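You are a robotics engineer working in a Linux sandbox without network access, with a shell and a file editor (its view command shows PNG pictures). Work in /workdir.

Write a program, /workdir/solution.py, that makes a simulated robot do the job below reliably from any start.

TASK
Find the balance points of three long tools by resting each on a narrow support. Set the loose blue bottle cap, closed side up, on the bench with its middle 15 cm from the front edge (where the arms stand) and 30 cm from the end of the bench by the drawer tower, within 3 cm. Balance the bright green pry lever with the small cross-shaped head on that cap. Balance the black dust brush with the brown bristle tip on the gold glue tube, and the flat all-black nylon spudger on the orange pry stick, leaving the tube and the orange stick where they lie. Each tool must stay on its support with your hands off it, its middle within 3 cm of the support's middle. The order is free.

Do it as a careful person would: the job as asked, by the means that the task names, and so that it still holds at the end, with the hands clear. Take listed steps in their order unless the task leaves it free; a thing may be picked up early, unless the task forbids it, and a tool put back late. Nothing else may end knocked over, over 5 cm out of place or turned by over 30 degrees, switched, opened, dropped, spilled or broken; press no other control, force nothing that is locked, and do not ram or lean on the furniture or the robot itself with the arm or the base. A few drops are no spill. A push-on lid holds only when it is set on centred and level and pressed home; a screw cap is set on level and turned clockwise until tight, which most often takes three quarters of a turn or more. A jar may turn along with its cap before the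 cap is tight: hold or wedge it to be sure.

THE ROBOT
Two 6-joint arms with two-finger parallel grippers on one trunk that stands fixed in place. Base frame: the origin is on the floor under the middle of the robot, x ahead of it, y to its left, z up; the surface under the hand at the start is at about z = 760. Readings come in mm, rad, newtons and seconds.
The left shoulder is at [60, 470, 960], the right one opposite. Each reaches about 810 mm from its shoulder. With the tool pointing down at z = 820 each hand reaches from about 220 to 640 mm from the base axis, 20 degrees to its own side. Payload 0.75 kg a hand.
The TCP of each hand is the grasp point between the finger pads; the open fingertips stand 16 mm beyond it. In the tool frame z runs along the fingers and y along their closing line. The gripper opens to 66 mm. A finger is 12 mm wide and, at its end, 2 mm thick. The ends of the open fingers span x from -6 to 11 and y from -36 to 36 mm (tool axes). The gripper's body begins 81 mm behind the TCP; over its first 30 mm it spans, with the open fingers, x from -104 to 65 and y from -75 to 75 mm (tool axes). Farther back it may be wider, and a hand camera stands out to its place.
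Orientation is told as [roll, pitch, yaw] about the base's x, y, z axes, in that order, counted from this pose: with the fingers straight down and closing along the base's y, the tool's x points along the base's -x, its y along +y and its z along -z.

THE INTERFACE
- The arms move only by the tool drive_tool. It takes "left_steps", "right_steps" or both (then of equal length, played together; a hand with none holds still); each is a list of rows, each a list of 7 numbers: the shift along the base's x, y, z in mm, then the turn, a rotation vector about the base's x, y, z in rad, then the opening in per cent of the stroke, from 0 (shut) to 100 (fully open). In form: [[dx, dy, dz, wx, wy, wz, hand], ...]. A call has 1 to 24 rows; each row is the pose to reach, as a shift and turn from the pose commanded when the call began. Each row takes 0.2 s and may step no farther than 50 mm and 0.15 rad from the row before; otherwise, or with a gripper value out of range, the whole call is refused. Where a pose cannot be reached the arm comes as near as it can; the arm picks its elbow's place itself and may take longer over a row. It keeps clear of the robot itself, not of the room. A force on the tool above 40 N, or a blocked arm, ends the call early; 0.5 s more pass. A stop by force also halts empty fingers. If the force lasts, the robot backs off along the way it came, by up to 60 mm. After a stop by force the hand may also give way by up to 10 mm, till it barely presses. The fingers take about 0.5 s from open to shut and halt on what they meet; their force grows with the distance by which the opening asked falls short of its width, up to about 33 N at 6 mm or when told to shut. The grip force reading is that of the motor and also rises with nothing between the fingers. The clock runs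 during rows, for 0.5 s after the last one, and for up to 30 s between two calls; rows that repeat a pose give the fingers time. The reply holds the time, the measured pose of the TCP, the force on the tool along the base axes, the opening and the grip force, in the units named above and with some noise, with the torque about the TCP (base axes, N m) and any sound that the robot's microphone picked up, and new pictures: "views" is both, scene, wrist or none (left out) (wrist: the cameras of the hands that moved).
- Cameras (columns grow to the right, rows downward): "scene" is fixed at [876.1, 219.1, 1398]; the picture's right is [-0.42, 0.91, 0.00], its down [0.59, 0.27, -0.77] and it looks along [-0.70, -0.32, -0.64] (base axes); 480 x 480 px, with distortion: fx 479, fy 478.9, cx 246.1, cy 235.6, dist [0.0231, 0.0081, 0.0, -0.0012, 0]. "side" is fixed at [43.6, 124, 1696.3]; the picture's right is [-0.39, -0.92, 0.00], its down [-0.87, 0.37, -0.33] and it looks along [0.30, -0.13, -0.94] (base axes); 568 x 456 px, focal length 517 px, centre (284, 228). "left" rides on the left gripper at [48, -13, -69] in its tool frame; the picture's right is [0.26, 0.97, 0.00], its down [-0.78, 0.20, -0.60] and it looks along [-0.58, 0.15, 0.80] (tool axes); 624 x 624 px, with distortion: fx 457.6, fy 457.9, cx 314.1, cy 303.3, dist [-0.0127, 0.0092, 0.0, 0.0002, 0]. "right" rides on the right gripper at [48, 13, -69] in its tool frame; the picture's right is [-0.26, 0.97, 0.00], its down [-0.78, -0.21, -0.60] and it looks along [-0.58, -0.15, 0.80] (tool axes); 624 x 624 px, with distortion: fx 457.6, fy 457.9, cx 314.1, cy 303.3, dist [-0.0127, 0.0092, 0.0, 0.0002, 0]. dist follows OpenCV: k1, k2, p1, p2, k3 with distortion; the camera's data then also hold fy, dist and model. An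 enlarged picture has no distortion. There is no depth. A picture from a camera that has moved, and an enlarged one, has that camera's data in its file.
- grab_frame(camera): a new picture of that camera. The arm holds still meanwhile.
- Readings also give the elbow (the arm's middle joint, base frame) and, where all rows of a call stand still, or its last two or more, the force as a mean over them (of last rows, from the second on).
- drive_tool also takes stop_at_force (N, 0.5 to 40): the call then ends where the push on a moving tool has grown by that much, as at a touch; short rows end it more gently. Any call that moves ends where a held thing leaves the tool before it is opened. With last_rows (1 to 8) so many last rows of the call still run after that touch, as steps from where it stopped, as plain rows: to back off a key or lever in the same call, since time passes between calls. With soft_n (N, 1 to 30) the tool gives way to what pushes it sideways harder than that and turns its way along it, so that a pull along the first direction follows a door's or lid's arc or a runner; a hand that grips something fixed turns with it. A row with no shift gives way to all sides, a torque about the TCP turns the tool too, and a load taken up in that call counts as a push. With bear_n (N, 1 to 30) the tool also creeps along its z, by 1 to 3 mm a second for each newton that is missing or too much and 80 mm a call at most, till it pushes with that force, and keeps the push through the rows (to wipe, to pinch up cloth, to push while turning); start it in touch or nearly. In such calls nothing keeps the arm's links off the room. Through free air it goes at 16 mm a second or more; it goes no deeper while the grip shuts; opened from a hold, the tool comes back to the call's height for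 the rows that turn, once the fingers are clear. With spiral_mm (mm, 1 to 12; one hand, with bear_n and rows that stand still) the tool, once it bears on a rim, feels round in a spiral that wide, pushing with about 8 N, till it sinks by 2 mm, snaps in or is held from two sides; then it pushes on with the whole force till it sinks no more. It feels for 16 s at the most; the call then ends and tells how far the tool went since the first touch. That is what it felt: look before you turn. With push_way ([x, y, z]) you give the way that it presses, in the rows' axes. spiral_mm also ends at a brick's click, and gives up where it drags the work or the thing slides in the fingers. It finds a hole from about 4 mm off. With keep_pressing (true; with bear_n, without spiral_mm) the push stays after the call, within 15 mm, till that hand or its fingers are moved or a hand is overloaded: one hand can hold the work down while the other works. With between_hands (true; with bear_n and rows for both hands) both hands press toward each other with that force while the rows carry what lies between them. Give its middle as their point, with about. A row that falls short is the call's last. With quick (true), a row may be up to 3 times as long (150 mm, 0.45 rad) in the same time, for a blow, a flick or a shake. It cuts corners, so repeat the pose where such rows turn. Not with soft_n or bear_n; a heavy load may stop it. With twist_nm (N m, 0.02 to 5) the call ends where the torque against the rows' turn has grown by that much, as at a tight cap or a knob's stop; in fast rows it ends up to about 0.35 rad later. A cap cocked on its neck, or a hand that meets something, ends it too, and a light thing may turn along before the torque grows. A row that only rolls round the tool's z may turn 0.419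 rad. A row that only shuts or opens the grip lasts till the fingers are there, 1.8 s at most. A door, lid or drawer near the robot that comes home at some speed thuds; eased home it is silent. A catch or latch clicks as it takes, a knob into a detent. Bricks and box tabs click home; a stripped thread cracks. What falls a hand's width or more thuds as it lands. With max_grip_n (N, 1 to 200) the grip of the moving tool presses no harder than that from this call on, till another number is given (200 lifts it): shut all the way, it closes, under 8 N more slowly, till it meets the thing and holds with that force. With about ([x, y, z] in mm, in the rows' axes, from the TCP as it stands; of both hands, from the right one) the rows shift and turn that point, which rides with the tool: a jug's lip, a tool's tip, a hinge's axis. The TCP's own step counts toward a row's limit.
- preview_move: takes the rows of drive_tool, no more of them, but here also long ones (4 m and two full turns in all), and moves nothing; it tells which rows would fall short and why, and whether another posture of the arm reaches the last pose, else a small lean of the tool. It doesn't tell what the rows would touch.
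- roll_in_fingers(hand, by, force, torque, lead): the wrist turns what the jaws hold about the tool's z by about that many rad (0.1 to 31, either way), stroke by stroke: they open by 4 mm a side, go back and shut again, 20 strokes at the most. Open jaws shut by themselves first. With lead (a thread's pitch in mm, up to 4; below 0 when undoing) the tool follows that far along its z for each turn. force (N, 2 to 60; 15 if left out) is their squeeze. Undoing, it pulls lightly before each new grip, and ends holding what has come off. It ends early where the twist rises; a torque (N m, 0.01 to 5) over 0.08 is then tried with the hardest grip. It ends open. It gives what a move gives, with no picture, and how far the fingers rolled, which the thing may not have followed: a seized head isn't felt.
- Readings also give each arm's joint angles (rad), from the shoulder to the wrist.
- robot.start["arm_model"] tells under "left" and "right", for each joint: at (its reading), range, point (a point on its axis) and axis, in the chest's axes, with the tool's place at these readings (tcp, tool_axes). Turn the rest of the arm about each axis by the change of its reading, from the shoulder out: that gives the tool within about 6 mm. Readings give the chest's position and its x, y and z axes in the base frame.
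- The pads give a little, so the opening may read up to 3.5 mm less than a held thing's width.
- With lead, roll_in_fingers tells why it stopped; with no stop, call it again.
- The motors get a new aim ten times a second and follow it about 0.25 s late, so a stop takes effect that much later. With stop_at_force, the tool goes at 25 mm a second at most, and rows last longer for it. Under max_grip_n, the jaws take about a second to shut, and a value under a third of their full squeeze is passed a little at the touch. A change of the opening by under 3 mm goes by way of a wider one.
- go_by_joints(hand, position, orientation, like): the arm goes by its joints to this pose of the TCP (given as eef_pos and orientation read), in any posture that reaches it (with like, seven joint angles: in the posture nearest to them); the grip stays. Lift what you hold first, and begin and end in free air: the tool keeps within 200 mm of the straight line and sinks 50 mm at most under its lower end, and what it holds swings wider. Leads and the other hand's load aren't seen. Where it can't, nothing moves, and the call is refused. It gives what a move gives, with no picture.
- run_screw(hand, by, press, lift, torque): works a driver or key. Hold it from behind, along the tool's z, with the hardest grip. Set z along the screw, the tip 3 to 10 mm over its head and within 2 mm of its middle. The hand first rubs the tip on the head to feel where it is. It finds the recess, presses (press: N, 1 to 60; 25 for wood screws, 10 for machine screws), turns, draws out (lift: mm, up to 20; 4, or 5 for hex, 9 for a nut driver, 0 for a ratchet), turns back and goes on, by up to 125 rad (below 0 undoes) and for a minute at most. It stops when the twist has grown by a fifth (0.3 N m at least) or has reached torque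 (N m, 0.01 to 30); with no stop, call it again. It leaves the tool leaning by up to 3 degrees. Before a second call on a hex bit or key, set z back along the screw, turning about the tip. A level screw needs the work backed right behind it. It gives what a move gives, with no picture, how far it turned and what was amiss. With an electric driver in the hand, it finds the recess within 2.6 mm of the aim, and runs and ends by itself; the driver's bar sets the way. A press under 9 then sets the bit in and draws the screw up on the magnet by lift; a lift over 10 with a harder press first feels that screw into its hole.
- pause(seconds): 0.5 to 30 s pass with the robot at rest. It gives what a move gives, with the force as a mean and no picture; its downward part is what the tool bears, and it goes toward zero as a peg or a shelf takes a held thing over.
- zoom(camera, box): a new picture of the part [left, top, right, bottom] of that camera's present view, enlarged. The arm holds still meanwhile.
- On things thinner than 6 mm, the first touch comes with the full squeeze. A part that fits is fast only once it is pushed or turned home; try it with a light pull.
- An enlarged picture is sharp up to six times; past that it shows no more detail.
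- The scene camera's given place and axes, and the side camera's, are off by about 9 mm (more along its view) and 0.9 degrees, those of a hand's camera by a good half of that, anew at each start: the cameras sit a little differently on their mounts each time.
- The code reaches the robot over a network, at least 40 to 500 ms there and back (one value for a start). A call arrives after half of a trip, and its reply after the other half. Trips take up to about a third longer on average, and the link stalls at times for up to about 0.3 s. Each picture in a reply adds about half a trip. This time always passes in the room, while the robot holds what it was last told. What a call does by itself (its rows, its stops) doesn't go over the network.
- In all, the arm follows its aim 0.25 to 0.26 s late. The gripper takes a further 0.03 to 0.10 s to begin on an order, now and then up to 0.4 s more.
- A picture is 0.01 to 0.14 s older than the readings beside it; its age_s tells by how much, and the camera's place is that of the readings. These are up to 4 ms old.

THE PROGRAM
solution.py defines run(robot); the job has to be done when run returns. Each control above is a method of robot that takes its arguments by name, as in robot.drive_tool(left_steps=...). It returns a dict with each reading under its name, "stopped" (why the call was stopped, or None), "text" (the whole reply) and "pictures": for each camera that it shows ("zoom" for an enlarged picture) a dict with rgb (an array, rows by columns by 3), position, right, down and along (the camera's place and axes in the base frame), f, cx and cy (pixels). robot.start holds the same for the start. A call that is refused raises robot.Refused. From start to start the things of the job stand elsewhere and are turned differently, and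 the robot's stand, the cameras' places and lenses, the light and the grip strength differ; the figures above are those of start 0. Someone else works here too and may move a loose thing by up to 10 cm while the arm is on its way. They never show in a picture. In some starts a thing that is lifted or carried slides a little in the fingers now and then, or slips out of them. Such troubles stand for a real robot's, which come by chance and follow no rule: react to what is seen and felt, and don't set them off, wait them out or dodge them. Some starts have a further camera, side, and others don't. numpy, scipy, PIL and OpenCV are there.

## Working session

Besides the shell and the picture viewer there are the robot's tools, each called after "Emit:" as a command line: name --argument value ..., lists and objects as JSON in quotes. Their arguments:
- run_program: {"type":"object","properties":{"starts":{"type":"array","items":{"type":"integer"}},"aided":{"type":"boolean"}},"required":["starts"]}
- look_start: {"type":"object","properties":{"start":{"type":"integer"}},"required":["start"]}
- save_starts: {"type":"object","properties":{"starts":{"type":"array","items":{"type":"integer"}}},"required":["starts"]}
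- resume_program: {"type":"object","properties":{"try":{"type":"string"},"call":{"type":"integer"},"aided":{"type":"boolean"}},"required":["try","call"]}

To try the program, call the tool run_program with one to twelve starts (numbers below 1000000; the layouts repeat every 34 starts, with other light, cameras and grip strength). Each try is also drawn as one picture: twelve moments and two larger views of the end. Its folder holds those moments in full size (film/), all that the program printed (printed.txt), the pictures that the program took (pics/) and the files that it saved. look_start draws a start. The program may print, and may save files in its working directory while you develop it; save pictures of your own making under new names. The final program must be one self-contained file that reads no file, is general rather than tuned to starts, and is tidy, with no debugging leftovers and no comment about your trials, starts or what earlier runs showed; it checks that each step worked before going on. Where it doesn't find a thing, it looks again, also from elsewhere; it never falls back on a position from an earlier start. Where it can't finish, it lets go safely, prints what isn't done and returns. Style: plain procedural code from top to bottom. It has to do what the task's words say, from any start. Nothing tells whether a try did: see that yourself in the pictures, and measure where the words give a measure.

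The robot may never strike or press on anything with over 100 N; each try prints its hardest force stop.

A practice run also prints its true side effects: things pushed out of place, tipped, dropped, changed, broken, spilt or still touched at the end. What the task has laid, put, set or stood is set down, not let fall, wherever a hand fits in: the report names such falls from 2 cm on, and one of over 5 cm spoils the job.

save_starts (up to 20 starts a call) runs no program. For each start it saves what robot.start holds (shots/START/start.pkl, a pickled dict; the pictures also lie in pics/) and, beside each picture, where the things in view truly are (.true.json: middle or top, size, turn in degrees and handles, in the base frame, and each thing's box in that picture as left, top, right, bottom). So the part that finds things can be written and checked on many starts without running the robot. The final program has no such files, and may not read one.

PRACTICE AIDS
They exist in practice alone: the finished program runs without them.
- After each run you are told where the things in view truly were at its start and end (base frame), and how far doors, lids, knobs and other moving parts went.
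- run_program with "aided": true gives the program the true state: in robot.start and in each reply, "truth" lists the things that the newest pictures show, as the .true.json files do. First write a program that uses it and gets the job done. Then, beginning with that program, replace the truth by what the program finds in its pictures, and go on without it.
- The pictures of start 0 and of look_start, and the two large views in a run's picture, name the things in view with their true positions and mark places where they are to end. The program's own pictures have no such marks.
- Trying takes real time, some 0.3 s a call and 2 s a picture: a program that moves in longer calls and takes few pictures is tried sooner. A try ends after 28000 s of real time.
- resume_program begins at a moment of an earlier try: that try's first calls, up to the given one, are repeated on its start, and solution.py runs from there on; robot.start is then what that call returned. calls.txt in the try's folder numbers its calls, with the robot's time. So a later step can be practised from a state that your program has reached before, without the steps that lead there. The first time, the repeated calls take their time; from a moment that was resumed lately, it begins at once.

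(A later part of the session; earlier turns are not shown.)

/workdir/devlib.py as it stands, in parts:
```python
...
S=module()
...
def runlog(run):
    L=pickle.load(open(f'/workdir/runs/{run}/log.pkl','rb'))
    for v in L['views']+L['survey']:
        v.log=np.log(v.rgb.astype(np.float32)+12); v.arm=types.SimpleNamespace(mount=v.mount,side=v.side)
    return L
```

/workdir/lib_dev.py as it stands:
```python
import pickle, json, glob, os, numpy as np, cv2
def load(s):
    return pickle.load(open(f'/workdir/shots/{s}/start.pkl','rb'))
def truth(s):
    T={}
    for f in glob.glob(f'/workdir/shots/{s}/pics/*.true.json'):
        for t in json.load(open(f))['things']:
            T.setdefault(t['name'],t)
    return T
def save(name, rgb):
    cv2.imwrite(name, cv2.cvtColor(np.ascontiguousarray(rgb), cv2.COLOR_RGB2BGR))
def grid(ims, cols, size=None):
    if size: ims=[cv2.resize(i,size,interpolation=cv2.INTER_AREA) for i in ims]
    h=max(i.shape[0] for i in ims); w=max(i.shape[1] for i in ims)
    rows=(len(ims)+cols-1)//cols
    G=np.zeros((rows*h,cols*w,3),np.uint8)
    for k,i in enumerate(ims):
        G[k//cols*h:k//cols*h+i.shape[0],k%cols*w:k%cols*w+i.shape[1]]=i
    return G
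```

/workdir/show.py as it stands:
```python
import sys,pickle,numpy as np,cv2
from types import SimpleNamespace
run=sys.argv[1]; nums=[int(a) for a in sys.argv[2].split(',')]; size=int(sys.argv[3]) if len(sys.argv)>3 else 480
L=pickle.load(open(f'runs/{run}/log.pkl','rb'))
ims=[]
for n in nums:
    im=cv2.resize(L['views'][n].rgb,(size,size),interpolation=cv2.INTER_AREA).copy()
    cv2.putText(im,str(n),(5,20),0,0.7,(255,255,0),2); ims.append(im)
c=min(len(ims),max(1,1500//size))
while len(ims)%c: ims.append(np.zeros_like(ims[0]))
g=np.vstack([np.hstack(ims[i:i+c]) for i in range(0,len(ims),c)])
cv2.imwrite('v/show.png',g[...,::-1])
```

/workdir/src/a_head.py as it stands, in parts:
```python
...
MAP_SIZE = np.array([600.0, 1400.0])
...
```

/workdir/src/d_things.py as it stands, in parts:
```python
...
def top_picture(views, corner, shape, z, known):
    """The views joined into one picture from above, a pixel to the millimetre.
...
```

Emit:
run_program --starts '[240,243,249,251,254,258,264,269]'

```text
start 240: the program ran to its end; ended at 604 s after 213 calls; force stops 0; side effects: none; picture: runs/026_start240/film.png
truly, at the start (base frame, mm): bottle cap middle [520.0, -160.0, 768.0], turned -90.0 degrees; repair bench top [460.0, 360.0, 760.0], turned -90.0 degrees; pry lever middle [363.0, -339.0, 762.0], turned -90.0 degrees; dust brush middle [355.0, 42.0, 764.0], turned -90.0 degrees; glue tube middle [441.0, -43.0, 769.0], turned 0.0 degrees; nylon spudger middle [379.0, 72.0, 762.0], turned -90.0 degrees; pry stick middle [386.0, 349.0, 761.0], turned -26.0 degrees; glue cap middle [441.0, -2.0, 769.0], turned 0.0 degrees; screw dish middle [565.0, 125.0, 767.0], turned -90.0 degrees; charger switch middle [614.0, -166.0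, 783.0], turned to -12.0 degrees (shut -12.0, open 12.0); water bottle middle [600.0, -403.0, 844.0], turned 111.0 degrees; screen cloth middle [619.0, -277.0, 763.0], its own corners [[546.0, -218.0, 763.0], [561.0, -345.0, 765.0], [689.0, -335.0, 763.0], [673.0, -208.0, 763.0]], 100% lying open; temperature dial middle [663.0, 22.0, 790.0], turned to 0.0 degrees (shut 0.0, open 120.0); battery charger middle [690.0, -140.0, 787.0], turned -93.0 degrees; battery clip middle [722.0, -142.0, 813.0], turned to -0.0 degrees (shut 0.0, open 100.0); warming plate switch middle [672.0, -15.0, 791.0], turned to -12.0 degrees (shut -12.0, open 12.0)
truly, at the end (base frame, mm): bottle cap middle [412.0, -147.0, 768.0], turned -83.0 degrees; repair bench top [460.0, 360.0, 760.0], turned -90.0 degrees; pry lever middle [417.0, -144.0, 778.0], turned -56.0 degrees; dust brush middle [437.0, -58.0, 773.0], turned -118.0 degrees; glue tube middle [441.0, -43.0, 769.0], turned 0.0 degrees; nylon spudger middle [381.0, 351.0, 765.0], turned -116.0 degrees; pry stick middle [386.0, 349.0, 761.0], turned -26.0 degrees; water bottle middle [600.0, -403.0, 844.0], turned 111.0 degrees; screen cloth middle [619.0, -277.0, 763.0], its own corners [[546.0, -218.0, 763.0], [561.0, -345.0, 765.0], [689.0, -335.0, 763.0], [673.0, -208.0, 763.0]], 100% lying open; charger switch middle [614.0, -166.0, 783.0], turned to -12.0 degrees (shut -12.0, open 12.0)
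truly, parts that move: charger switch turns from -12 (shut) to 12 (open) degrees: -12 at the start, -12 to -12 on the way, -12 at the end; temperature dial turns from 0 (shut) to 120 (open) degrees: 0 at the start, 0 to 0 on the way, 0 at the end; battery clip turns from 0 (shut) to 100 (open) degrees: -0 at the start, -0 to -0 on the way, -0 at the end; warming plate switch turns from -12 (shut) to 12 (open) degrees: -12 at the start, -12 to -12 on the way, -12 at the end; bath lid turns from 0 (shut) to 100 (open) degrees: -0 at the start, -0 to -0 on the way, -0 at the end; wallet flap turns from 178 (shut) to 0 (open) degrees: 0 at the start, 0 to 0 on the way, 0 at the end; start key slides from 0 (shut) to 2 (open) mm: -0 at the start, -0 to -0 on the way, -0 at the end
survey: FAULT survey
spudger: the spudger isn't where it was
spudger: slipped
cap: slipped

start 243: the program ran to its end; ended at 547 s after 206 calls; force stops 0; side effects: none; picture: runs/026_start243/film.png
truly, at the start (base frame, mm): bottle cap middle [520.0, -210.0, 768.0], turned -90.0 degrees; repair bench top [460.0, 310.0, 760.0], turned -90.0 degrees; pry lever middle [407.0, -354.0, 762.0], turned -90.0 degrees; dust brush middle [476.0, -2.0, 764.0], turned -90.0 degrees; glue tube middle [441.0, -93.0, 769.0], turned 0.0 degrees; nylon spudger middle [407.0, 218.0, 762.0], turned -90.0 degrees; pry stick middle [474.0, 139.0, 761.0], turned 34.0 degrees; screw dish middle [565.0, 75.0, 767.0], turned -90.0 degrees; glue cap middle [441.0, -52.0, 769.0], turned 0.0 degrees; temperature dial middle [663.0, -28.0, 790.0], turned to 0.0 degrees (shut 0.0, open 120.0); warming plate switch middle [672.0, -65.0, 791.0], turned to -12.0 degrees (shut -12.0, open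 12.0); charger switch middle [614.0, -216.0, 783.0], turned to -12.0 degrees (shut -12.0, open 12.0); warming plate middle [780.0, -10.0, 795.0], turned -88.0 degrees
truly, at the end (base frame, mm): bottle cap middle [411.0, -200.0, 768.0], turned -80.0 degrees; pry lever middle [426.0, -203.0, 778.0], turned 97.0 degrees; dust brush middle [444.0, -110.0, 772.0], turned -64.0 degrees; glue tube middle [441.0, -93.0, 769.0], turned 0.0 degrees; nylon spudger middle [471.0, 137.0, 765.0], turned -55.0 degrees; pry stick middle [474.0, 139.0, 761.0], turned 34.0 degrees; water bottle middle [615.0, -457.0, 844.0], turned -20.0 degrees; screen cloth middle [619.0, -327.0, 763.0], its own corners [[546.0, -268.0, 763.0], [561.0, -395.0, 765.0], [689.0, -385.0, 763.0], [673.0, -258.0, 763.0]], 100% lying open; charger switch middle [614.0, -216.0, 783.0], turned to -12.0 degrees (shut -12.0, open 12.0); glue cap middle [441.0, -52.0, 769.0], turned 0.0 degrees
truly, parts that move: temperature dial turns from 0 (shut) to 120 (open) degrees: 0 at the start, 0 to 0 on the way, 0 at the end; warming plate switch turns from -12 (shut) to 12 (open) degrees: -12 at the start, -12 to -12 on the way, -12 at the end; charger switch turns from -12 (shut) to 12 (open) degrees: -12 at the start, -12 to -12 on the way, -12 at the end; battery clip turns from 0 (shut) to 100 (open) degrees: -0 at the start, -0 to -0 on the way, -0 at the end; wallet flap turns from 178 (shut) to 0 (open) degrees: 0 at the start, 0 to 0 on the way, 0 at the end; start key slides from 0 (shut) to 2 (open) mm: -0 at the start, -0 to -0 on the way, -0 at the end; bath lid turns from 0 (shut) to 100 (open) degrees: -0 at the start, -0 to -0 on the way, -0 at the end
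survey: FAULT survey
survey: FAULT survey
brush: the brush isn't where it was
spudger: the spudger isn't where it was
cap: slipped
lever: slipped

start 249: the program ran to its end; ended at 565 s after 185 calls; force stops 0; side effects: none; picture: runs/026_start249/film.png
truly, at the start (base frame, mm): bottle cap middle [470.0, -210.0, 768.0], turned -90.0 degrees; repair bench top [410.0, 310.0, 760.0], turned -90.0 degrees; pry lever middle [247.0, -333.0, 762.0], turned -90.0 degrees; dust brush middle [339.0, 107.0, 764.0], turned -90.0 degrees; glue tube middle [391.0, -93.0, 769.0], turned 0.0 degrees; nylon spudger middle [363.0, 68.0, 762.0], turned -90.0 degrees; pry stick middle [398.0, 297.0, 761.0], turned 103.0 degrees; glue cap middle [391.0, -52.0, 769.0], turned 0.0 degrees; screw dish middle [515.0, 75.0, 767.0], turned -90.0 degrees; charger switch middle [564.0, -216.0, 783.0], turned to -12.0 degrees (shut -12.0, open 12.0); water bottle middle [522.0, -458.0, 844.0], turned -113.0 degrees; temperature dial middle [613.0, -28.0, 790.0], turned to 0.0 degrees (shut 0.0, open 120.0); screen cloth middle [569.0, -327.0, 763.0], its own corners [[496.0, -268.0, 763.0], [511.0, -395.0, 765.0], [639.0, -385.0, 763.0], [623.0, -258.0, 763.0]], 100% lying open; warming plate switch middle [622.0, -65.0, 791.0], turned to -12.0 degrees (shut -12.0, open 12.0); battery charger middle [640.0, -190.0, 787.0], turned -93.0 degrees; battery clip middle [672.0, -192.0, 813.0], turned to -0.0 degrees (shut 0.0, open 100.0)
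truly, at the end (base frame, mm): bottle cap middle [362.0, -199.0, 768.0], turned -90.0 degrees; repair bench top [410.0, 310.0, 760.0], turned -90.0 degrees; pry lever middle [373.0, -196.0, 778.0], turned -83.0 degrees; dust brush middle [386.0, -107.0, 773.0], turned -118.0 degrees; glue tube middle [391.0, -93.0, 769.0], turned 0.0 degrees; nylon spudger middle [396.0, 303.0, 765.0], turned -167.0 degrees; pry stick middle [398.0, 297.0, 761.0], turned 103.0 degrees; water bottle middle [522.0, -458.0, 844.0], turned -113.0 degrees; screen cloth middle [569.0, -327.0, 763.0], its own corners [[496.0, -268.0, 763.0], [511.0, -395.0, 765.0], [639.0, -385.0, 763.0], [623.0, -258.0, 763.0]], 100% lying open; charger switch middle [564.0, -216.0, 783.0], turned to -12.0 degrees (shut -12.0, open 12.0); glue cap middle [391.0, -52.0, 769.0], turned 0.0 degrees
truly, parts that move: charger switch turns from -12 (shut) to 12 (open) degrees: -12 at the start, -12 to -12 on the way, -12 at the end; temperature dial turns from 0 (shut) to 120 (open) degrees: 0 at the start, 0 to 0 on the way, 0 at the end; warming plate switch turns from -12 (shut) to 12 (open) degrees: -12 at the start, -12 to -12 on the way, -12 at the end; battery clip turns from 0 (shut) to 100 (open) degrees: -0 at the start, -0 to -0 on the way, -0 at the end; wallet flap turns from 178 (shut) to 0 (open) degrees: 0 at the start, 0 to 0 on the way, 0 at the end; start key slides from 0 (shut) to 2 (open) mm: -0 at the start, -0 to -0 on the way, -0 at the end; minus contact pin slides from 0 (shut) to 1 (open) mm: -0 at the start, -0 to -0 on the way, -0 at the end; plus contact pin slides from 0 (shut) to 1 (open) mm: -0 at the start, -0 to -0 on the way, -0 at the end
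survey: FAULT survey
brush: the brush isn't where it was
spudger: slipped

start 251: the program ran to its end; ended at 642 s after 236 calls; force stops 0; side effects: none; picture: runs/026_start251/film.png
truly, at the start (base frame, mm): bottle cap middle [470.0, -210.0, 768.0], turned -90.0 degrees; repair bench top [410.0, 310.0, 760.0], turned -90.0 degrees; pry lever middle [435.0, -253.0, 762.0], turned -90.0 degrees; dust brush middle [356.0, 78.0, 764.0], turned -90.0 degrees; glue tube middle [391.0, -93.0, 769.0], turned 0.0 degrees; nylon spudger middle [281.0, 212.0, 762.0], turned -90.0 degrees; pry stick middle [446.0, 184.0, 761.0], turned -143.0 degrees; glue cap middle [391.0, -52.0, 769.0], turned 0.0 degrees; screw dish middle [515.0, 75.0, 767.0], turned -90.0 degrees; charger switch middle [564.0, -216.0, 783.0], turned to -12.0 degrees (shut -12.0, open 12.0); warming plate switch middle [622.0, -65.0, 791.0], turned to -12.0 degrees (shut -12.0, open 12.0); temperature dial middle [613.0, -28.0, 790.0], turned to 0.0 degrees (shut 0.0, open 120.0); screen cloth middle [569.0, -327.0, 763.0], its own corners [[496.0, -268.0, 763.0], [511.0, -395.0, 765.0], [639.0, -385.0, 763.0], [623.0, -258.0, 763.0]], 100% lying open; battery charger middle [640.0, -190.0, 787.0], turned -93.0 degrees; battery clip middle [672.0, -192.0, 813.0], turned to -0.0 degrees (shut 0.0, open 100.0); water bottle middle [561.0, -454.0, 844.0], turned 146.0 degrees
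truly, at the end (base frame, mm): bottle cap middle [361.0, -201.0, 768.0], turned -90.0 degrees; repair bench top [410.0, 310.0, 760.0], turned -90.0 degrees; pry lever middle [362.0, -201.0, 778.0], turned -77.0 degrees; dust brush middle [397.0, -108.0, 772.0], turned 118.0 degrees; glue tube middle [392.0, -92.0, 769.0], turned 0.0 degrees; nylon spudger middle [441.0, 175.0, 765.0], turned -29.0 degrees; pry stick middle [446.0, 184.0, 761.0], turned -143.0 degrees; water bottle middle [561.0, -454.0, 844.0], turned 146.0 degrees; screen cloth middle [569.0, -327.0, 763.0], its own corners [[496.0, -268.0, 763.0], [511.0, -395.0, 765.0], [639.0, -385.0, 763.0], [623.0, -258.0, 763.0]], 100% lying open; charger switch middle [564.0, -216.0, 783.0], turned to -12.0 degrees (shut -12.0, open 12.0); glue cap middle [392.0, -51.0, 769.0], turned 0.0 degrees
truly, parts that move: charger switch turns from -12 (shut) to 12 (open) degrees: -12 at the start, -12 to -12 on the way, -12 at the end; warming plate switch turns from -12 (shut) to 12 (open) degrees: -12 at the start, -12 to -12 on the way, -12 at the end; temperature dial turns from 0 (shut) to 120 (open) degrees: 0 at the start, 0 to 0 on the way, 0 at the end; battery clip turns from 0 (shut) to 100 (open) degrees: -0 at the start, -0 to -0 on the way, -0 at the end; wallet flap turns from 178 (shut) to 0 (open) degrees: 0 at the start, 0 to 0 on the way, 0 at the end; start key slides from 0 (shut) to 2 (open) mm: -0 at the start, -0 to -0 on the way, -0 at the end; minus contact pin slides from 0 (shut) to 1 (open) mm: -0 at the start, -0 to -0 on the way, -0 at the end; plus contact pin slides from 0 (shut) to 1 (open) mm: -0 at the start, -0 to -0 on the way, -0 at the end
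survey: FAULT survey
survey: FAULT survey
cap: slipped
lever: the lever isn't where it was

start 254: the program ran to its end; ended at 650 s after 239 calls; force stops 0; side effects: none; picture: runs/026_start254/film.png
truly, at the start (base frame, mm): bottle cap middle [520.0, -160.0, 768.0], turned -90.0 degrees; repair bench top [460.0, 360.0, 760.0], turned -90.0 degrees; pry lever middle [401.0, -298.0, 762.0], turned -90.0 degrees; dust brush middle [342.0, 40.0, 764.0], turned -90.0 degrees; glue tube middle [441.0, -43.0, 769.0], turned 0.0 degrees; nylon spudger middle [356.0, 127.0, 762.0], turned -90.0 degrees; pry stick middle [473.0, 202.0, 761.0], turned -37.0 degrees; glue cap middle [441.0, -2.0, 769.0], turned 0.0 degrees; screw dish middle [565.0, 125.0, 767.0], turned -90.0 degrees; charger switch middle [614.0, -166.0, 783.0], turned to -12.0 degrees (shut -12.0, open 12.0); screen cloth middle [619.0, -277.0, 763.0], its own corners [[546.0, -218.0, 763.0], [561.0, -345.0, 765.0], [689.0, -335.0, 763.0], [673.0, -208.0, 763.0]], 100% lying open; water bottle middle [603.0, -407.0, 844.0], turned -54.0 degrees; temperature dial middle [663.0, 22.0, 790.0], turned to 0.0 degrees (shut 0.0, open 120.0); battery charger middle [690.0, -140.0, 787.0], turned -93.0 degrees; warming plate switch middle [672.0, -15.0, 791.0], turned to -12.0 degrees (shut -12.0, open 12.0)
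truly, at the end (base frame, mm): bottle cap middle [410.0, -150.0, 768.0], turned -83.0 degrees; pry lever middle [414.0, -148.0, 778.0], turned -58.0 degrees; dust brush middle [435.0, -58.0, 773.0], turned 62.0 degrees; glue tube middle [441.0, -42.0, 769.0], turned 0.0 degrees; nylon spudger middle [469.0, 206.0, 765.0], turned -139.0 degrees; pry stick middle [473.0, 202.0, 761.0], turned -37.0 degrees; water bottle middle [603.0, -407.0, 844.0], turned -54.0 degrees; screen cloth middle [619.0, -277.0, 763.0], its own corners [[546.0, -218.0, 763.0], [561.0, -345.0, 765.0], [689.0, -335.0, 763.0], [673.0, -208.0, 763.0]], 100% lying open
truly, parts that move: charger switch turns from -12 (shut) to 12 (open) degrees: -12 at the start, -12 to -12 on the way, -12 at the end; temperature dial turns from 0 (shut) to 120 (open) degrees: 0 at the start, 0 to 0 on the way, 0 at the end; warming plate switch turns from -12 (shut) to 12 (open) degrees: -12 at the start, -12 to -12 on the way, -12 at the end; battery clip turns from 0 (shut) to 100 (open) degrees: -0 at the start, -0 to -0 on the way, -0 at the end; start key slides from 0 (shut) to 2 (open) mm: -0 at the start, -0 to -0 on the way, -0 at the end; bath lid turns from 0 (shut) to 100 (open) degrees: -0 at the start, -0 to -0 on the way, -0 at the end; wallet flap turns from 178 (shut) to 0 (open) degrees: 0 at the start, 0 to 0 on the way, 0 at the end; minus contact pin slides from 0 (shut) to 1 (open) mm: -0 at the start, -0 to -0 on the way, -0 at the end
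survey: FAULT survey
survey: FAULT survey
brush: the right arm was stopped: stopped in row 4 (right hand): the held thing left the tool; the commanded pose is now the measured one
brush: slipped
spudger: slipped
cap: slipped

start 258: the program ran to its end; ended at 616 s after 222 calls; force stops 0; side effects: water bottle tipped; spilled 204 ml or g; water bottle was pushed out of place; something was spilt; picture: runs/026_start258/film.png
truly, at the start (base frame, mm): bottle cap middle [520.0, -160.0, 768.0], turned -90.0 degrees; repair bench top [460.0, 360.0, 760.0], turned -90.0 degrees; pry lever middle [491.0, -277.0, 762.0], turned -90.0 degrees; dust brush middle [323.0, -18.0, 764.0], turned -90.0 degrees; glue tube middle [441.0, -43.0, 769.0], turned 0.0 degrees; nylon spudger middle [421.0, 65.0, 762.0], turned -90.0 degrees; pry stick middle [417.0, 186.0, 761.0], turned 51.0 degrees; charger switch middle [614.0, -166.0, 783.0], turned to -12.0 degrees (shut -12.0, open 12.0); screen cloth middle [619.0, -277.0, 763.0], its own corners [[546.0, -218.0, 763.0], [561.0, -345.0, 765.0], [689.0, -335.0, 763.0], [673.0, -208.0, 763.0]], 100% lying open; water bottle middle [604.0, -405.0, 844.0], turned 73.0 degrees; glue cap middle [441.0, -2.0, 769.0], turned 0.0 degrees; battery charger middle [690.0, -140.0, 787.0], turned -93.0 degrees; battery clip middle [722.0, -142.0, 813.0], turned to -0.0 degrees (shut 0.0, open 100.0); warming plate switch middle [672.0, -15.0, 791.0], turned to -12.0 degrees (shut -12.0, open 12.0); screw dish middle [565.0, 125.0, 767.0], turned -90.0 degrees; temperature dial middle [663.0, 22.0, 790.0], turned to 0.0 degrees (shut 0.0, open 120.0)
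truly, at the end (base frame, mm): bottle cap middle [411.0, -153.0, 768.0], turned -81.0 degrees; repair bench top [460.0, 360.0, 760.0], turned -90.0 degrees; pry lever middle [411.0, -152.0, 778.0], turned -113.0 degrees; dust brush middle [436.0, -58.0, 773.0], turned -119.0 degrees; glue tube middle [441.0, -43.0, 769.0], turned 0.0 degrees; nylon spudger middle [414.0, 182.0, 765.0], turned -39.0 degrees; pry stick middle [417.0, 186.0, 761.0], turned 51.0 degrees; screen cloth middle [619.0, -277.0, 763.0], its own corners [[546.0, -218.0, 763.0], [561.0, -345.0, 765.0], [689.0, -335.0, 763.0], [673.0, -208.0, 763.0]], 100% lying open
truly, parts that move: charger switch turns from -12 (shut) to 12 (open) degrees: -12 at the start, -12 to -12 on the way, -12 at the end; battery clip turns from 0 (shut) to 100 (open) degrees: -0 at the start, -0 to -0 on the way, -0 at the end; warming plate switch turns from -12 (shut) to 12 (open) degrees: -12 at the start, -12 to -12 on the way, -12 at the end; temperature dial turns from 0 (shut) to 120 (open) degrees: 0 at the start, 0 to 0 on the way, 0 at the end; wallet flap turns from 178 (shut) to 0 (open) degrees: 0 at the start, 0 to 0 on the way, 0 at the end; start key slides from 0 (shut) to 2 (open) mm: -0 at the start, -0 to -0 on the way, -0 at the end; minus contact pin slides from 0 (shut) to 1 (open) mm: -0 at the start, -0 to -0 on the way, -0 at the end; plus contact pin slides from 0 (shut) to 1 (open) mm: -0 at the start, -0 to -0 on the way, -0 at the end
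survey: FAULT survey
spudger: the spudger isn't where it was
spudger: slipped
lever: the lever isn't where it was

start 264: the program ran to its end; ended at 515 s after 178 calls; force stops 0; side effects: none; picture: runs/026_start264/film.png
truly, at the start (base frame, mm): bottle cap middle [470.0, -210.0, 768.0], turned -90.0 degrees; repair bench top [410.0, 310.0, 760.0], turned -90.0 degrees; pry lever middle [250.0, -368.0, 762.0], turned -90.0 degrees; dust brush middle [287.0, 77.0, 764.0], turned -90.0 degrees; glue tube middle [391.0, -93.0, 769.0], turned 0.0 degrees; nylon spudger middle [312.0, 125.0, 762.0], turned -90.0 degrees; pry stick middle [467.0, 213.0, 761.0], turned 142.0 degrees; glue cap middle [391.0, -52.0, 769.0], turned 0.0 degrees; charger switch middle [564.0, -216.0, 783.0], turned to -12.0 degrees (shut -12.0, open 12.0); screw dish middle [515.0, 75.0, 767.0], turned -90.0 degrees; screen cloth middle [569.0, -327.0, 763.0], its own corners [[496.0, -268.0, 763.0], [511.0, -395.0, 765.0], [639.0, -385.0, 763.0], [623.0, -258.0, 763.0]], 100% lying open; water bottle middle [530.0, -452.0, 844.0], turned 7.0 degrees; battery charger middle [640.0, -190.0, 787.0], turned -93.0 degrees; warming plate switch middle [622.0, -65.0, 791.0], turned to -12.0 degrees (shut -12.0, open 12.0); battery clip middle [672.0, -192.0, 813.0], turned to -0.0 degrees (shut 0.0, open 100.0); temperature dial middle [613.0, -28.0, 790.0], turned to 0.0 degrees (shut 0.0, open 120.0)
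truly, at the end (base frame, mm): bottle cap middle [362.0, -200.0, 768.0], turned -30.0 degrees; repair bench top [410.0, 310.0, 760.0], turned -90.0 degrees; pry lever middle [367.0, -198.0, 778.0], turned -60.0 degrees; dust brush middle [394.0, -111.0, 772.0], turned -64.0 degrees; glue tube middle [391.0, -93.0, 769.0], turned 0.0 degrees; nylon spudger middle [467.0, 206.0, 765.0], turned 4.0 degrees; pry stick middle [467.0, 213.0, 761.0], turned 142.0 degrees; water bottle middle [530.0, -452.0, 844.0], turned 7.0 degrees; screen cloth middle [569.0, -327.0, 763.0], its own corners [[496.0, -268.0, 763.0], [511.0, -395.0, 765.0], [639.0, -385.0, 763.0], [623.0, -258.0, 763.0]], 100% lying open; charger switch middle [564.0, -216.0, 783.0], turned to -12.0 degrees (shut -12.0, open 12.0); glue cap middle [391.0, -52.0, 769.0], turned 0.0 degrees
truly, parts that move: charger switch turns from -12 (shut) to 12 (open) degrees: -12 at the start, -12 to -12 on the way, -12 at the end; warming plate switch turns from -12 (shut) to 12 (open) degrees: -12 at the start, -12 to -12 on the way, -12 at the end; battery clip turns from 0 (shut) to 100 (open) degrees: -0 at the start, -0 to -0 on the way, -0 at the end; temperature dial turns from 0 (shut) to 120 (open) degrees: 0 at the start, 0 to 0 on the way, 0 at the end; wallet flap turns from 178 (shut) to 0 (open) degrees: 0 at the start, 0 to 0 on the way, 0 at the end; start key slides from 0 (shut) to 2 (open) mm: -0 at the start, -0 to -0 on the way, -0 at the end; minus contact pin slides from 0 (shut) to 1 (open) mm: -0 at the start, -0 to -0 on the way, -0 at the end; plus contact pin slides from 0 (shut) to 1 (open) mm: -0 at the start, -0 to -0 on the way, -0 at the end
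spudger: the jaws missed the spudger
lever: the cap isn't where it was

start 269: the program ran to its end; ended at 533 s after 172 calls; force stops 0; side effects: none; picture: runs/026_start269/film.png
truly, at the start (base frame, mm): bottle cap middle [520.0, -160.0, 768.0], turned -90.0 degrees; repair bench top [460.0, 360.0, 760.0], turned -90.0 degrees; pry lever middle [440.0, -294.0, 762.0], turned -90.0 degrees; dust brush middle [539.0, 60.0, 764.0], turned -90.0 degrees; glue tube middle [441.0, -43.0, 769.0], turned 0.0 degrees; nylon spudger middle [370.0, 110.0, 762.0], turned -90.0 degrees; pry stick middle [491.0, 207.0, 761.0], turned 175.0 degrees; glue cap middle [441.0, -2.0, 769.0], turned 0.0 degrees; water bottle middle [591.0, -401.0, 844.0], turned -126.0 degrees; screw dish middle [565.0, 125.0, 767.0], turned -90.0 degrees; charger switch middle [614.0, -166.0, 783.0], turned to -12.0 degrees (shut -12.0, open 12.0); screen cloth middle [619.0, -277.0, 763.0], its own corners [[546.0, -218.0, 763.0], [561.0, -345.0, 765.0], [689.0, -335.0, 763.0], [673.0, -208.0, 763.0]], 100% lying open; battery charger middle [690.0, -140.0, 787.0], turned -93.0 degrees; battery clip middle [722.0, -142.0, 813.0], turned to -0.0 degrees (shut 0.0, open 100.0); temperature dial middle [663.0, 22.0, 790.0], turned to 0.0 degrees (shut 0.0, open 120.0); warming plate switch middle [672.0, -15.0, 791.0], turned to -12.0 degrees (shut -12.0, open 12.0)
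truly, at the end (base frame, mm): bottle cap middle [411.0, -154.0, 768.0], turned -83.0 degrees; repair bench top [460.0, 360.0, 760.0], turned -90.0 degrees; pry lever middle [414.0, -156.0, 778.0], turned -122.0 degrees; dust brush middle [437.0, -58.0, 772.0], turned 64.0 degrees; glue tube middle [442.0, -42.0, 769.0], turned 0.0 degrees; nylon spudger middle [488.0, 218.0, 765.0], turned -29.0 degrees; pry stick middle [491.0, 207.0, 761.0], turned 174.0 degrees; water bottle middle [591.0, -401.0, 844.0], turned -126.0 degrees; screen cloth middle [619.0, -277.0, 763.0], its own corners [[546.0, -218.0, 763.0], [561.0, -345.0, 765.0], [689.0, -335.0, 763.0], [673.0, -208.0, 763.0]], 100% lying open
truly, parts that move: charger switch turns from -12 (shut) to 12 (open) degrees: -12 at the start, -12 to -12 on the way, -12 at the end; battery clip turns from 0 (shut) to 100 (open) degrees: -0 at the start, -0 to -0 on the way, -0 at the end; temperature dial turns from 0 (shut) to 120 (open) degrees: 0 at the start, 0 to 0 on the way, 0 at the end; warming plate switch turns from -12 (shut) to 12 (open) degrees: -12 at the start, -12 to -12 on the way, -12 at the end; wallet flap turns from 178 (shut) to 0 (open) degrees: 0 at the start, 0 to 0 on the way, 0 at the end; start key slides from 0 (shut) to 2 (open) mm: -0 at the start, -0 to -0 on the way, -0 at the end
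survey: FAULT survey
lever: the lever isn't where it was
```

```bash
cd /workdir; grep -n -A62 "FAULT move lever" runs/026_start258/trace.txt | cut -c1-150 | grep -v still
```

```text
181:FAULT move lever [7.6, -99.0, 0.0]
182-plan lever 1.21 right [515.4, -275.9, 760.0] [0.01 0.   0.  ] hold [23.0, 0.0, -2.5] end [500.0, -375.1, 762.5] [-0.26  0.    0.  ]
183- see 97 right ok aim [515.4, -275.9, 45.0] err [1.5, -0.5, -1.2] [-0.2, -0.5, 0.0] shift [2.1, 2.6, 1.5] [0.9, -0.4, -2.6] w 19.1 F [-8.8, -4.3, 0
185- see 98 right ok aim [515.4, -275.9, 11.0] err [-0.1, 0.2, -0.0] [0.1, -0.4, 0.0] shift [1.9, 2.7, 1.6] [0.9, -0.5, -2.6] w 19.1 F [-0.5, -0.4, 2.
187- see 99 right ok aim [515.4, -275.9, -0.5] err [0.3, 0.4, 1.5] [0.1, -0.2, -0.0] shift [1.9, 2.8, 1.3] [0.8, -0.4, -2.7] w 19.1 F [-10.9, -3.8, 3.
188-grip lever 5.9 [516.7, -275.9, 760.9]
189- see 100 right ok aim [516.7, -275.9, 21.9] err [-0.3, 0.1, 1.4] [0.2, -0.1, 0.2] shift [2.0, 2.6, 1.4] [0.8, -0.4, -2.7] w 5.9 F [-8.0, -3.5, -5.
190- see 101 right ok aim [523.4, -381.4, 21.9] err [2.6, 0.7, 1.2] [-0.2, -0.7, 0.2] shift [3.3, 2.8, 1.0] [0.5, -0.6, -2.7] w 5.9 F [9.9, 2.3, -4.5]
191- see 102 right ok aim [523.4, -381.4, 4.9] err [0.8, 0.1, 1.5] [0.0, -0.4, 0.3] shift [3.4, 2.5, 1.1] [0.3, -0.8, -2.7] w 5.9 F [-0.5, 0.5, 1.4]
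192- see 103 right ok aim [523.4, -381.4, 0.6] err [0.6, 0.6, 0.6] [0.1, -0.2, -0.0] shift [3.2, 2.4, 1.1] [0.4, -0.8, -2.7] w 5.9 F [-14.1, -1.8, 0.4
193-release lever off [0.5, 0.7, 0.3] slope 0.1 hand [-0.26 -0.01  0.  ]
194-plan lever 0.63 right [522.4, -275.8, 760.0] [0.01 0.   0.  ] hold [30.0, -0.0, -2.5] end [416.0, -152.7, 778.5] [0.08 0.   0.  ]
195-plan lever 0.63 right [522.4, -275.8, 760.0] [0.01 0.   0.  ] hold [30.0, -0.0, -2.5] end [416.0, -152.7, 778.5] [0.08 0.   0.  ]
196- see 104 right ok aim [522.4, -275.8, 45.0] err [-0.5, -0.5, 0.1] [0.5, 0.2, 0.2] shift [2.0, 2.6, 1.6] [0.8, -0.4, -2.6] w 19.1 F [-7.8, -3.5, 1.
198-TROUBLE the lever isn't where it was
199- see 105 right ok aim [489.0, -302.0, 147.8] err [0.6, -0.5, 0.2] [-0.5, -0.6, -0.2] shift [1.6, 2.0, 1.8] [0.4, -0.9, -2.5] w 66.0 F [10.4, 4.1, 
200- see 106 right ok aim [488.1, -218.0, 147.8] err [0.1, 0.3, 0.6] [-0.3, 0.4, 0.2] shift [0.5, 2.7, 2.0] [0.2, -0.7, -2.5] w 66.0 F [3.9, 1.0, 3.4]
201-close lever 0.49 ([504.6, -375.7, 2.5], -14.8, 'tilt', 0.0)
202- see 107 right ok aim [485.2, -344.0, 116.0] err [2.2, 0.7, -1.8] [0.4, -0.1, 0.0] shift [2.2, 1.9, 1.2] [0.7, -0.9, -2.7] w 66.0 F [6.5, 2.8, -3.
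203- see 108 right ok aim [463.7, -425.2, 116.0] err [1.1, -1.0, -0.3] [-0.2, -0.2, 0.2] shift [3.5, 1.2, 0.8] [0.4, -1.1, -2.8] w 66.0 F [3.5, 0.1, -
204-close lever 0.52 ([504.7, -375.6, 2.6], -15.1, 'tilt', -0.8)
205- see 109 right ok aim [358.6, -168.5, 116.0] err [-1.9, 0.8, 0.7] [0.6, 1.1, 0.2] shift [-0.0, 2.3, 2.0] [1.1, -0.2, -2.6] w 66.0 F [-7.7, -7.3, -
206- see 110 right ok aim [413.0, -104.5, 116.0] err [2.7, 1.5, -0.0] [0.1, 0.1, -0.0] shift [-0.6, 2.8, 2.2] [1.1, -0.1, -2.5] w 66.0 F [2.2, 1.6, 1.
207-close cap 0.40 ([415.9, -152.7, 8.0], 22.9, 'tilt', 0.0)
208-balanced? lever apart 240.0 lift 0.0 tilt 0.0 gap 209.7
209-plan lever 0.63 right [529.8, -382.4, 760.0] [-0.27  0.    0.  ] hold [30.0, 0.0, -2.5] end [415.9, -152.7, 778.5] [-0.39  0.    0.  ]
210-plan lever 0.63 right [529.8, -382.4, 760.0] [-0.27  0.    0.  ] hold [30.0, 0.0, -2.5] end [415.9, -152.7, 778.5] [-0.39  0.    0.  ]
211- see 111 right ok aim [529.8, -382.4, 45.0] err [3.8, 0.9, -0.8] [-0.7, -0.8, -0.3] shift [3.2, 2.4, 1.3] [0.4, -0.8, -2.7] w 23.8 F [-7.4, -1.0, 
213- see 112 right ok aim [529.8, -382.4, 11.0] err [0.6, 0.5, -0.6] [0.1, -0.1, -0.2] shift [3.2, 2.7, 1.3] [0.5, -0.9, -2.8] w 18.8 F [3.5, 0.7, 2.8
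215- see 113 right ok aim [529.8, -382.4, -0.5] err [-0.4, 0.2, 1.6] [-0.0, -0.0, 0.2] shift [3.1, 2.5, 1.2] [0.5, -0.9, -2.8] w 18.8 F [-5.9, -1.2, 6
216-grip lever 6.3 [530.0, -382.0, 761.1]
217-FAULT slide lever 5.4
218- see 114 right ok aim [530.0, -382.0, 38.1] err [0.9, 1.2, -0.0] [-0.0, -0.1, 0.0] shift [3.0, 2.5, 1.4] [0.4, -0.9, -2.7] w 6.3 F [4.1, 0.8, -6.3
219- see 115 right ok aim [484.4, -272.0, 38.1] err [-1.0, 1.2, 1.0] [0.6, 0.5, 0.2] shift [2.0, 3.3, 1.3] [1.0, -0.5, -2.6] w 6.3 F [-11.4, -4.3, -0.
220- see 116 right ok aim [438.7, -162.0, 38.1] err [-0.5, 0.8, -0.2] [-0.3, 0.3, 0.1] shift [0.5, 4.3, 1.8] [1.0, -0.4, -2.6] w 6.3 F [-1.0, -1.3, 0.
222- see 117 right ok aim [438.7, -162.0, 21.1] err [-0.4, -0.9, -2.8] [-0.1, 0.6, -0.2] shift [0.5, 4.2, 1.7] [1.1, -0.4, -2.6] w 6.3 F [4.3, 3.6, 1.
223- see 118 right ok aim [438.7, -162.0, 16.8] err [0.0, 0.3, 1.4] [-0.2, 0.1, -0.2] shift [0.5, 4.3, 1.8] [1.1, -0.3, -2.6] w 6.3 F [7.5, 5.1, -0.8]
224- see 119 right ok aim [438.7, -162.0, 16.8] err [0.5, 0.6, 0.9] [-0.0, -0.0, -0.2] shift [0.6, 4.3, 1.8] [1.2, -0.3, -2.6] w 6.3 F [5.7, 5.6, 0.1]
225-release lever off [0.2, 0.9, 0.6] slope 0.0 hand [-0.39 -0.    0.  ]
226- see 120 right ok aim [426.7, -121.8, 147.8] err [-0.7, -0.4, -2.5] [-0.9, 0.4, 0.2] shift [0.1, 3.5, 2.6] [0.5, -0.2, -2.5] w 66.0 F [-9.7, -7.3,
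227- see 121 right ok aim [394.7, -199.5, 147.8] err [2.0, 0.4, 0.7] [-0.0, -0.2, -0.1] shift [1.1, 3.0, 2.2] [0.4, -0.3, -2.6] w 66.0 F [4.7, 4.8, -2
228-close lever 0.58 ([415.3, -151.4, 18.2], -22.5, 'tilt', -0.9)
229-close cap 0.31 ([415.8, -152.5, 8.0], 141.7, 'tilt', 0.0)
230-balanced? lever apart 10.3 lift 15.7 tilt -0.9 gap -15.1
231- see 122 right ok aim [349.1, -85.9, 157.2] err [0.2, 0.1, 1.1] [1.0, 1.0, -0.3] shift [0.0, 2.5, 3.5] [1.3, 0.7, -2.6] w 66.0 F [10.7, 11.4, 0.4]
232- see 123 right ok aim [387.9, -11.4, 157.2] err [-1.1, -0.2, -2.4] [-0.2, 0.4, -0.1] shift [-1.0, 3.3, 3.9] [1.4, 0.8, -2.5] w 66.0 F [-2.8, -5.9,
233-close brush 0.43 ([438.7, -57.0, 13.8], -27.5, 'tilt', -1.3)
234-close tube 0.22 ([445.2, -39.3, 9.0], 90.5, 'tilt', 0.0)
235-balanced? brush apart 19.5 lift 10.2 tilt -1.3 gap -12.2
236- see 124 left ok aim [354.3, 152.8, 119.1] err [-1.3, -0.2, -3.5] [0.3, 0.2, -0.7] shift [-0.7, -3.9, -2.8] [1.0, -3.7, -5.4] w 66.0 F [-0.7, 0.8,
237- see 125 left ok aim [420.2, 100.8, 119.1] err [-0.6, -0.5, 1.3] [0.0, -0.1, 0.5] shift [-0.7, -4.5, -3.5] [1.1, -3.9, -4.7] w 66.0 F [-16.6, 13.3
238-close spudger 0.58 ([415.7, 183.4, 5.6], 51.7, 'tilt', -0.9)
239-close stick 0.48 ([418.5, 186.8, 1.5], 141.7, 'tilt', 0.0)
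240-balanced? spudger apart 6.1 lift 3.6 tilt -0.9 gap -4.7
241- see 126 right ok aim [404.3, -173.5, 116.0] err [1.0, 1.0, -2.5] [-0.4, -0.7, -0.1] shift [0.3, 3.6, 1.8] [1.2, -0.3, -2.5] w 66.0 F [0.6, 0.6, 1
242- see 127 right ok aim [456.4, -107.5, 116.0] err [-0.2, -0.4, -4.1] [-0.4, 0.3, 0.1] shift [-0.0, 4.4, 2.1] [1.1, -0.2, -2.5] w 66.0 F [-12.9, -12
243-close cap 0.36 ([415.7, -152.7, 8.0], 168.5, 'tilt', 0.0)
```

View /workdir/runs/026_start258/film.png

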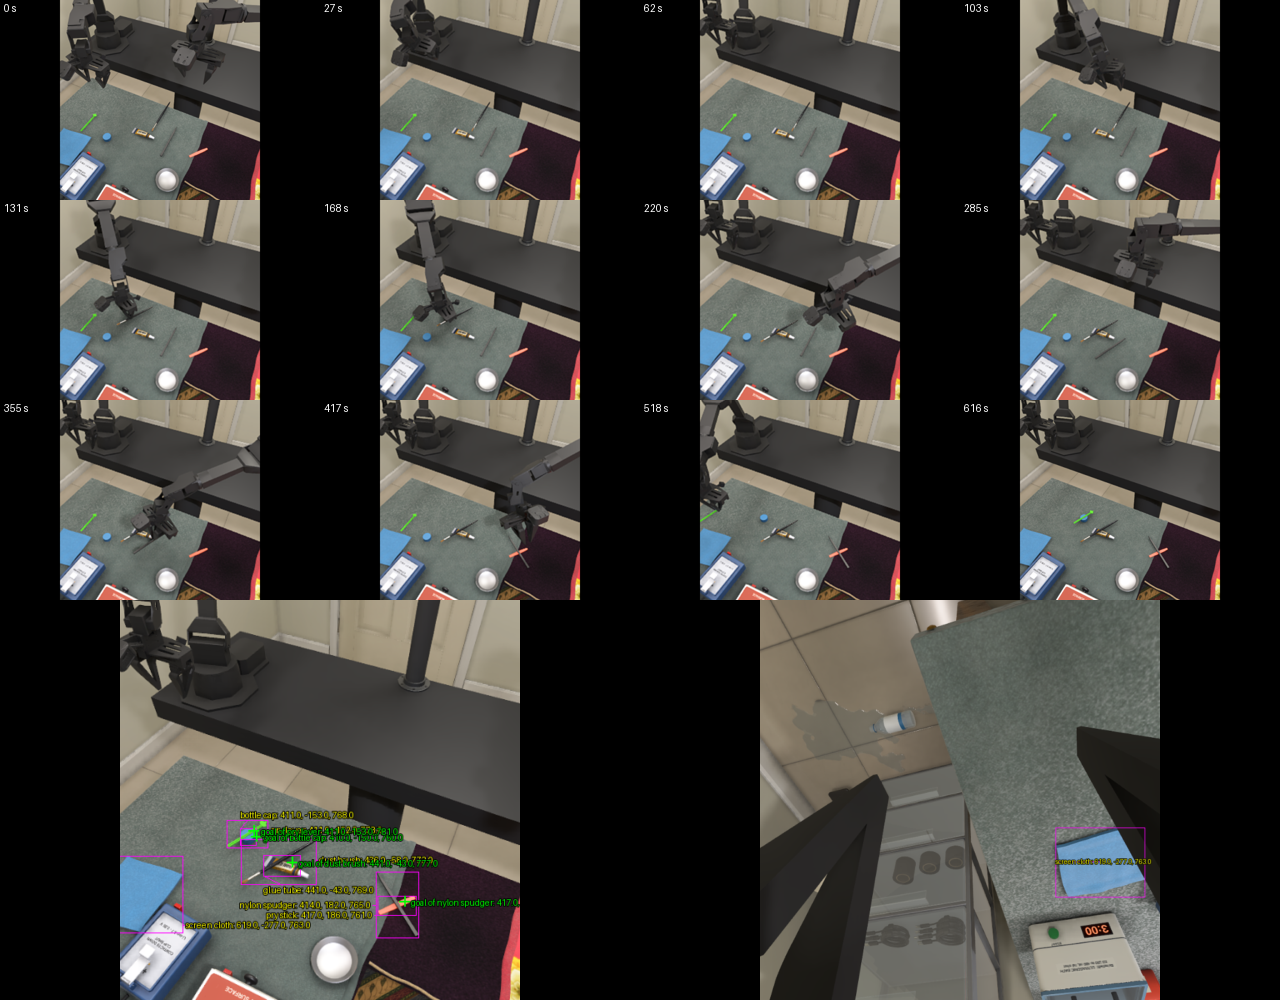

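```bash
cd /workdir; python show.py 026_start258 95,96,97,100,101,102,105,107 370
```

```text
(no output)
```

View /workdir/v/show.png

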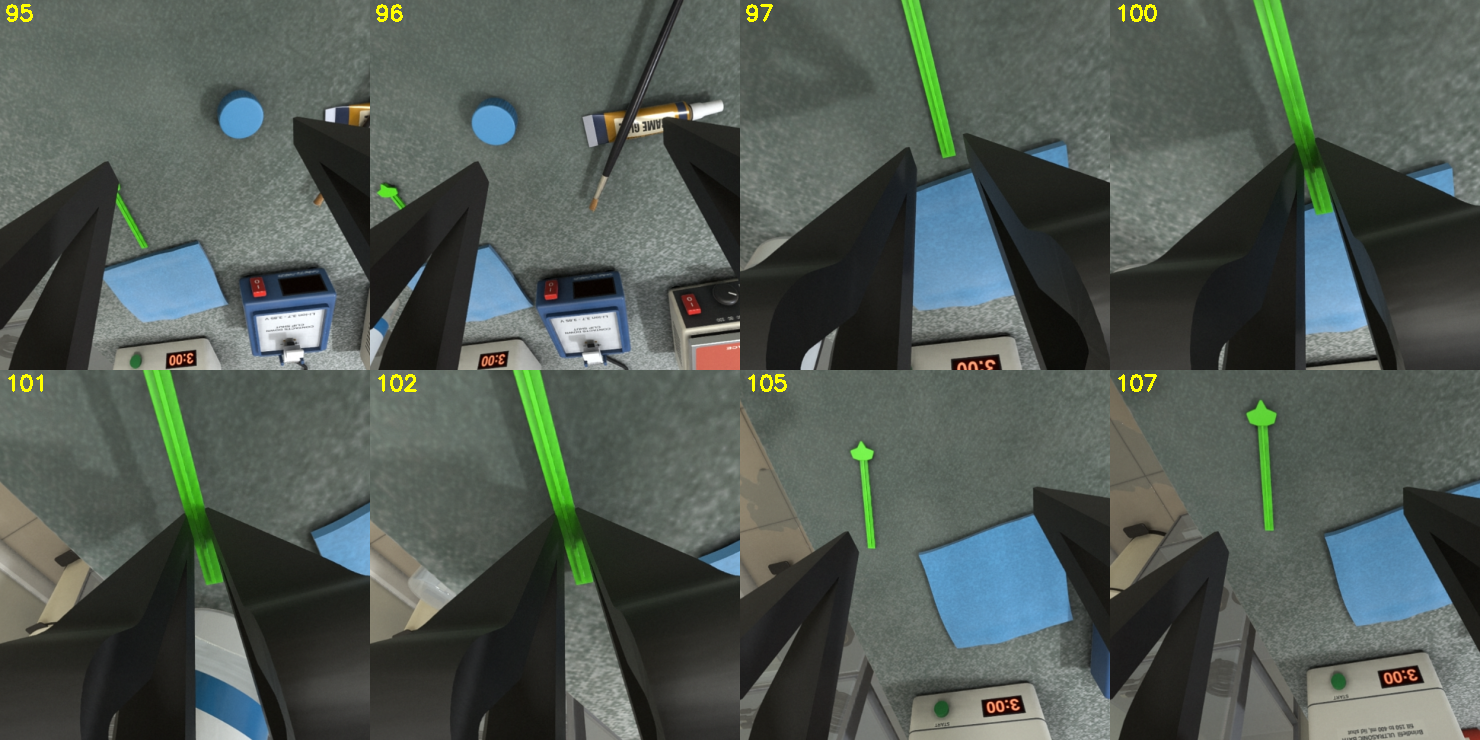

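```bash
cd /workdir; cat t42.py; cat > t49.py <<'E'
from devlib import *
import sys
ims=[]
for run in sys.argv[1:]:
    L=runlog(run); s=int(run.split('start')[1]); T=truth(s%34)
    pic=S.top_picture(L['survey'][-10:],S.MAP_CORNER,S.MAP_SIZE.astype(int),760.,[])
    im=np.clip(np.exp(pic[...,:3])-12,0,255).astype(np.uint8).copy()
    room=L['room'].astype(np.float32)
    im[(np.abs(room)<1)]=(255,0,0); im[(np.abs(room-30)<0.7)]=(255,255,0)
    if 'water bottle' in T:
        b=T['water bottle']; print(run,b['centre'],b['size']); c=np.array(b['centre'][:2])-S.MAP_CORNER
        cv2.circle(im,(int(c[1]),int(c[0])),int(b['size'][0]/2),(0,255,255),2)
    ims.append(im[60:,150:1300]); del L
save('v/show.png',np.vstack(ims))
E
python t49.py 026_start258 024_start174
```

```text
# offline planning of the spudger over all layouts with the cord map
from devlib import *
import types,re,sys
maps={}
for run,key in (('022_start106',(391,-93)),('022_start107',(441,-93)),('022_start108',(441,-43))):
    L=runlog(run); w=types.SimpleNamespace(things=S.make_things(),room=L['room'])
    for l in open(f'runs/{run}/trace.txt'):
        m=re.match(r'rough (\w+) \S+ (.*)',l)
        if m and w.things[m.group(1)].middle is None:
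            c,a=eval(m.group(2)); w.things[m.group(1)].middle=np.array(c); w.things[m.group(1)].axis=S.heading(np.radians(a))
    w.goal=np.r_[w.things['tube'].middle[:2]-(31,107),760]; w.inward=np.array([1.,0,0]); w.bench=types.SimpleNamespace(bare=np.unpackbits(L['bare']).reshape(1200,2800).astype(bool)); t0=time.time(); S.map_obstacles(w,L['survey']); print(time.time()-t0)
    T=truth(int(run[9:])%34)
    maps[key]=(w,np.unpackbits(L['bare']).reshape(1200,2800).astype(bool),w.things['stick'].middle[:2]-T['pry stick']['centre'][:2],L)
ims=[]
for s in range(34):
    T=truth(s); rb=types.SimpleNamespace(start=load(s))
    key=tuple(int(round(x)) for x in T['glue tube']['centre'][:2])
    if key not in maps: print(s,'nomap',key); continue
    w,bare,off,L=maps[key]
    work=types.SimpleNamespace(arms=[S.make_arm(rb,'left'),S.make_arm(rb,'right')],things=S.make_things(),room=w.room,leeway=w.leeway,inward=np.array([1.,0,0]),bench=types.SimpleNamespace(bare=bare))
    for n,t in work.things.items():
        if NAMES[n] not in T: continue
        o=T[NAMES[n]]; t.middle=np.array(o['centre'],float)+np.r_[off,0]; t.axis=S.heading(np.radians(o['yaw']+90)); t.middle[2]=760+t.rest
    work.goal=np.r_[work.things['tube'].middle[:2]-(31,107),760]
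    work.things['brush'].middle=None
    t=work.things['spudger']; t0=time.time(); pl=S.resting_places(work,t); c,g,p=S.plan(work,t,pl); st=work.things['stick']
    if p.cost>0 or c>0.3: print(s,'%.1f/%.1f'%(c,p.cost),g.arm.side[0],'g%d'%round(g.grip),'skew %.0f'%np.degrees(np.arcsin(abs(p.frame[:,0]@st.axis))),'s%.0f'%((p.point-st.middle)@st.axis),'lee %.0f'%S.map_values(work.leeway,p.foot).min(),'%.1fs'%(time.time()-t0),end=';  ')
for k,(w,*_) in maps.items(): ims.append(np.dstack([np.clip(w.leeway*10,0,255).astype(np.uint8)]*3)[50:550,150:1300])
save('v/show.png',grid(ims,1,(800,348)))
026_start258 [604.0, -405.0, 844.0] [62.0, 62.0, 168.0]
024_start174 [520.0, -438.0, 844.0] [62.0, 62.0, 168.0]
```

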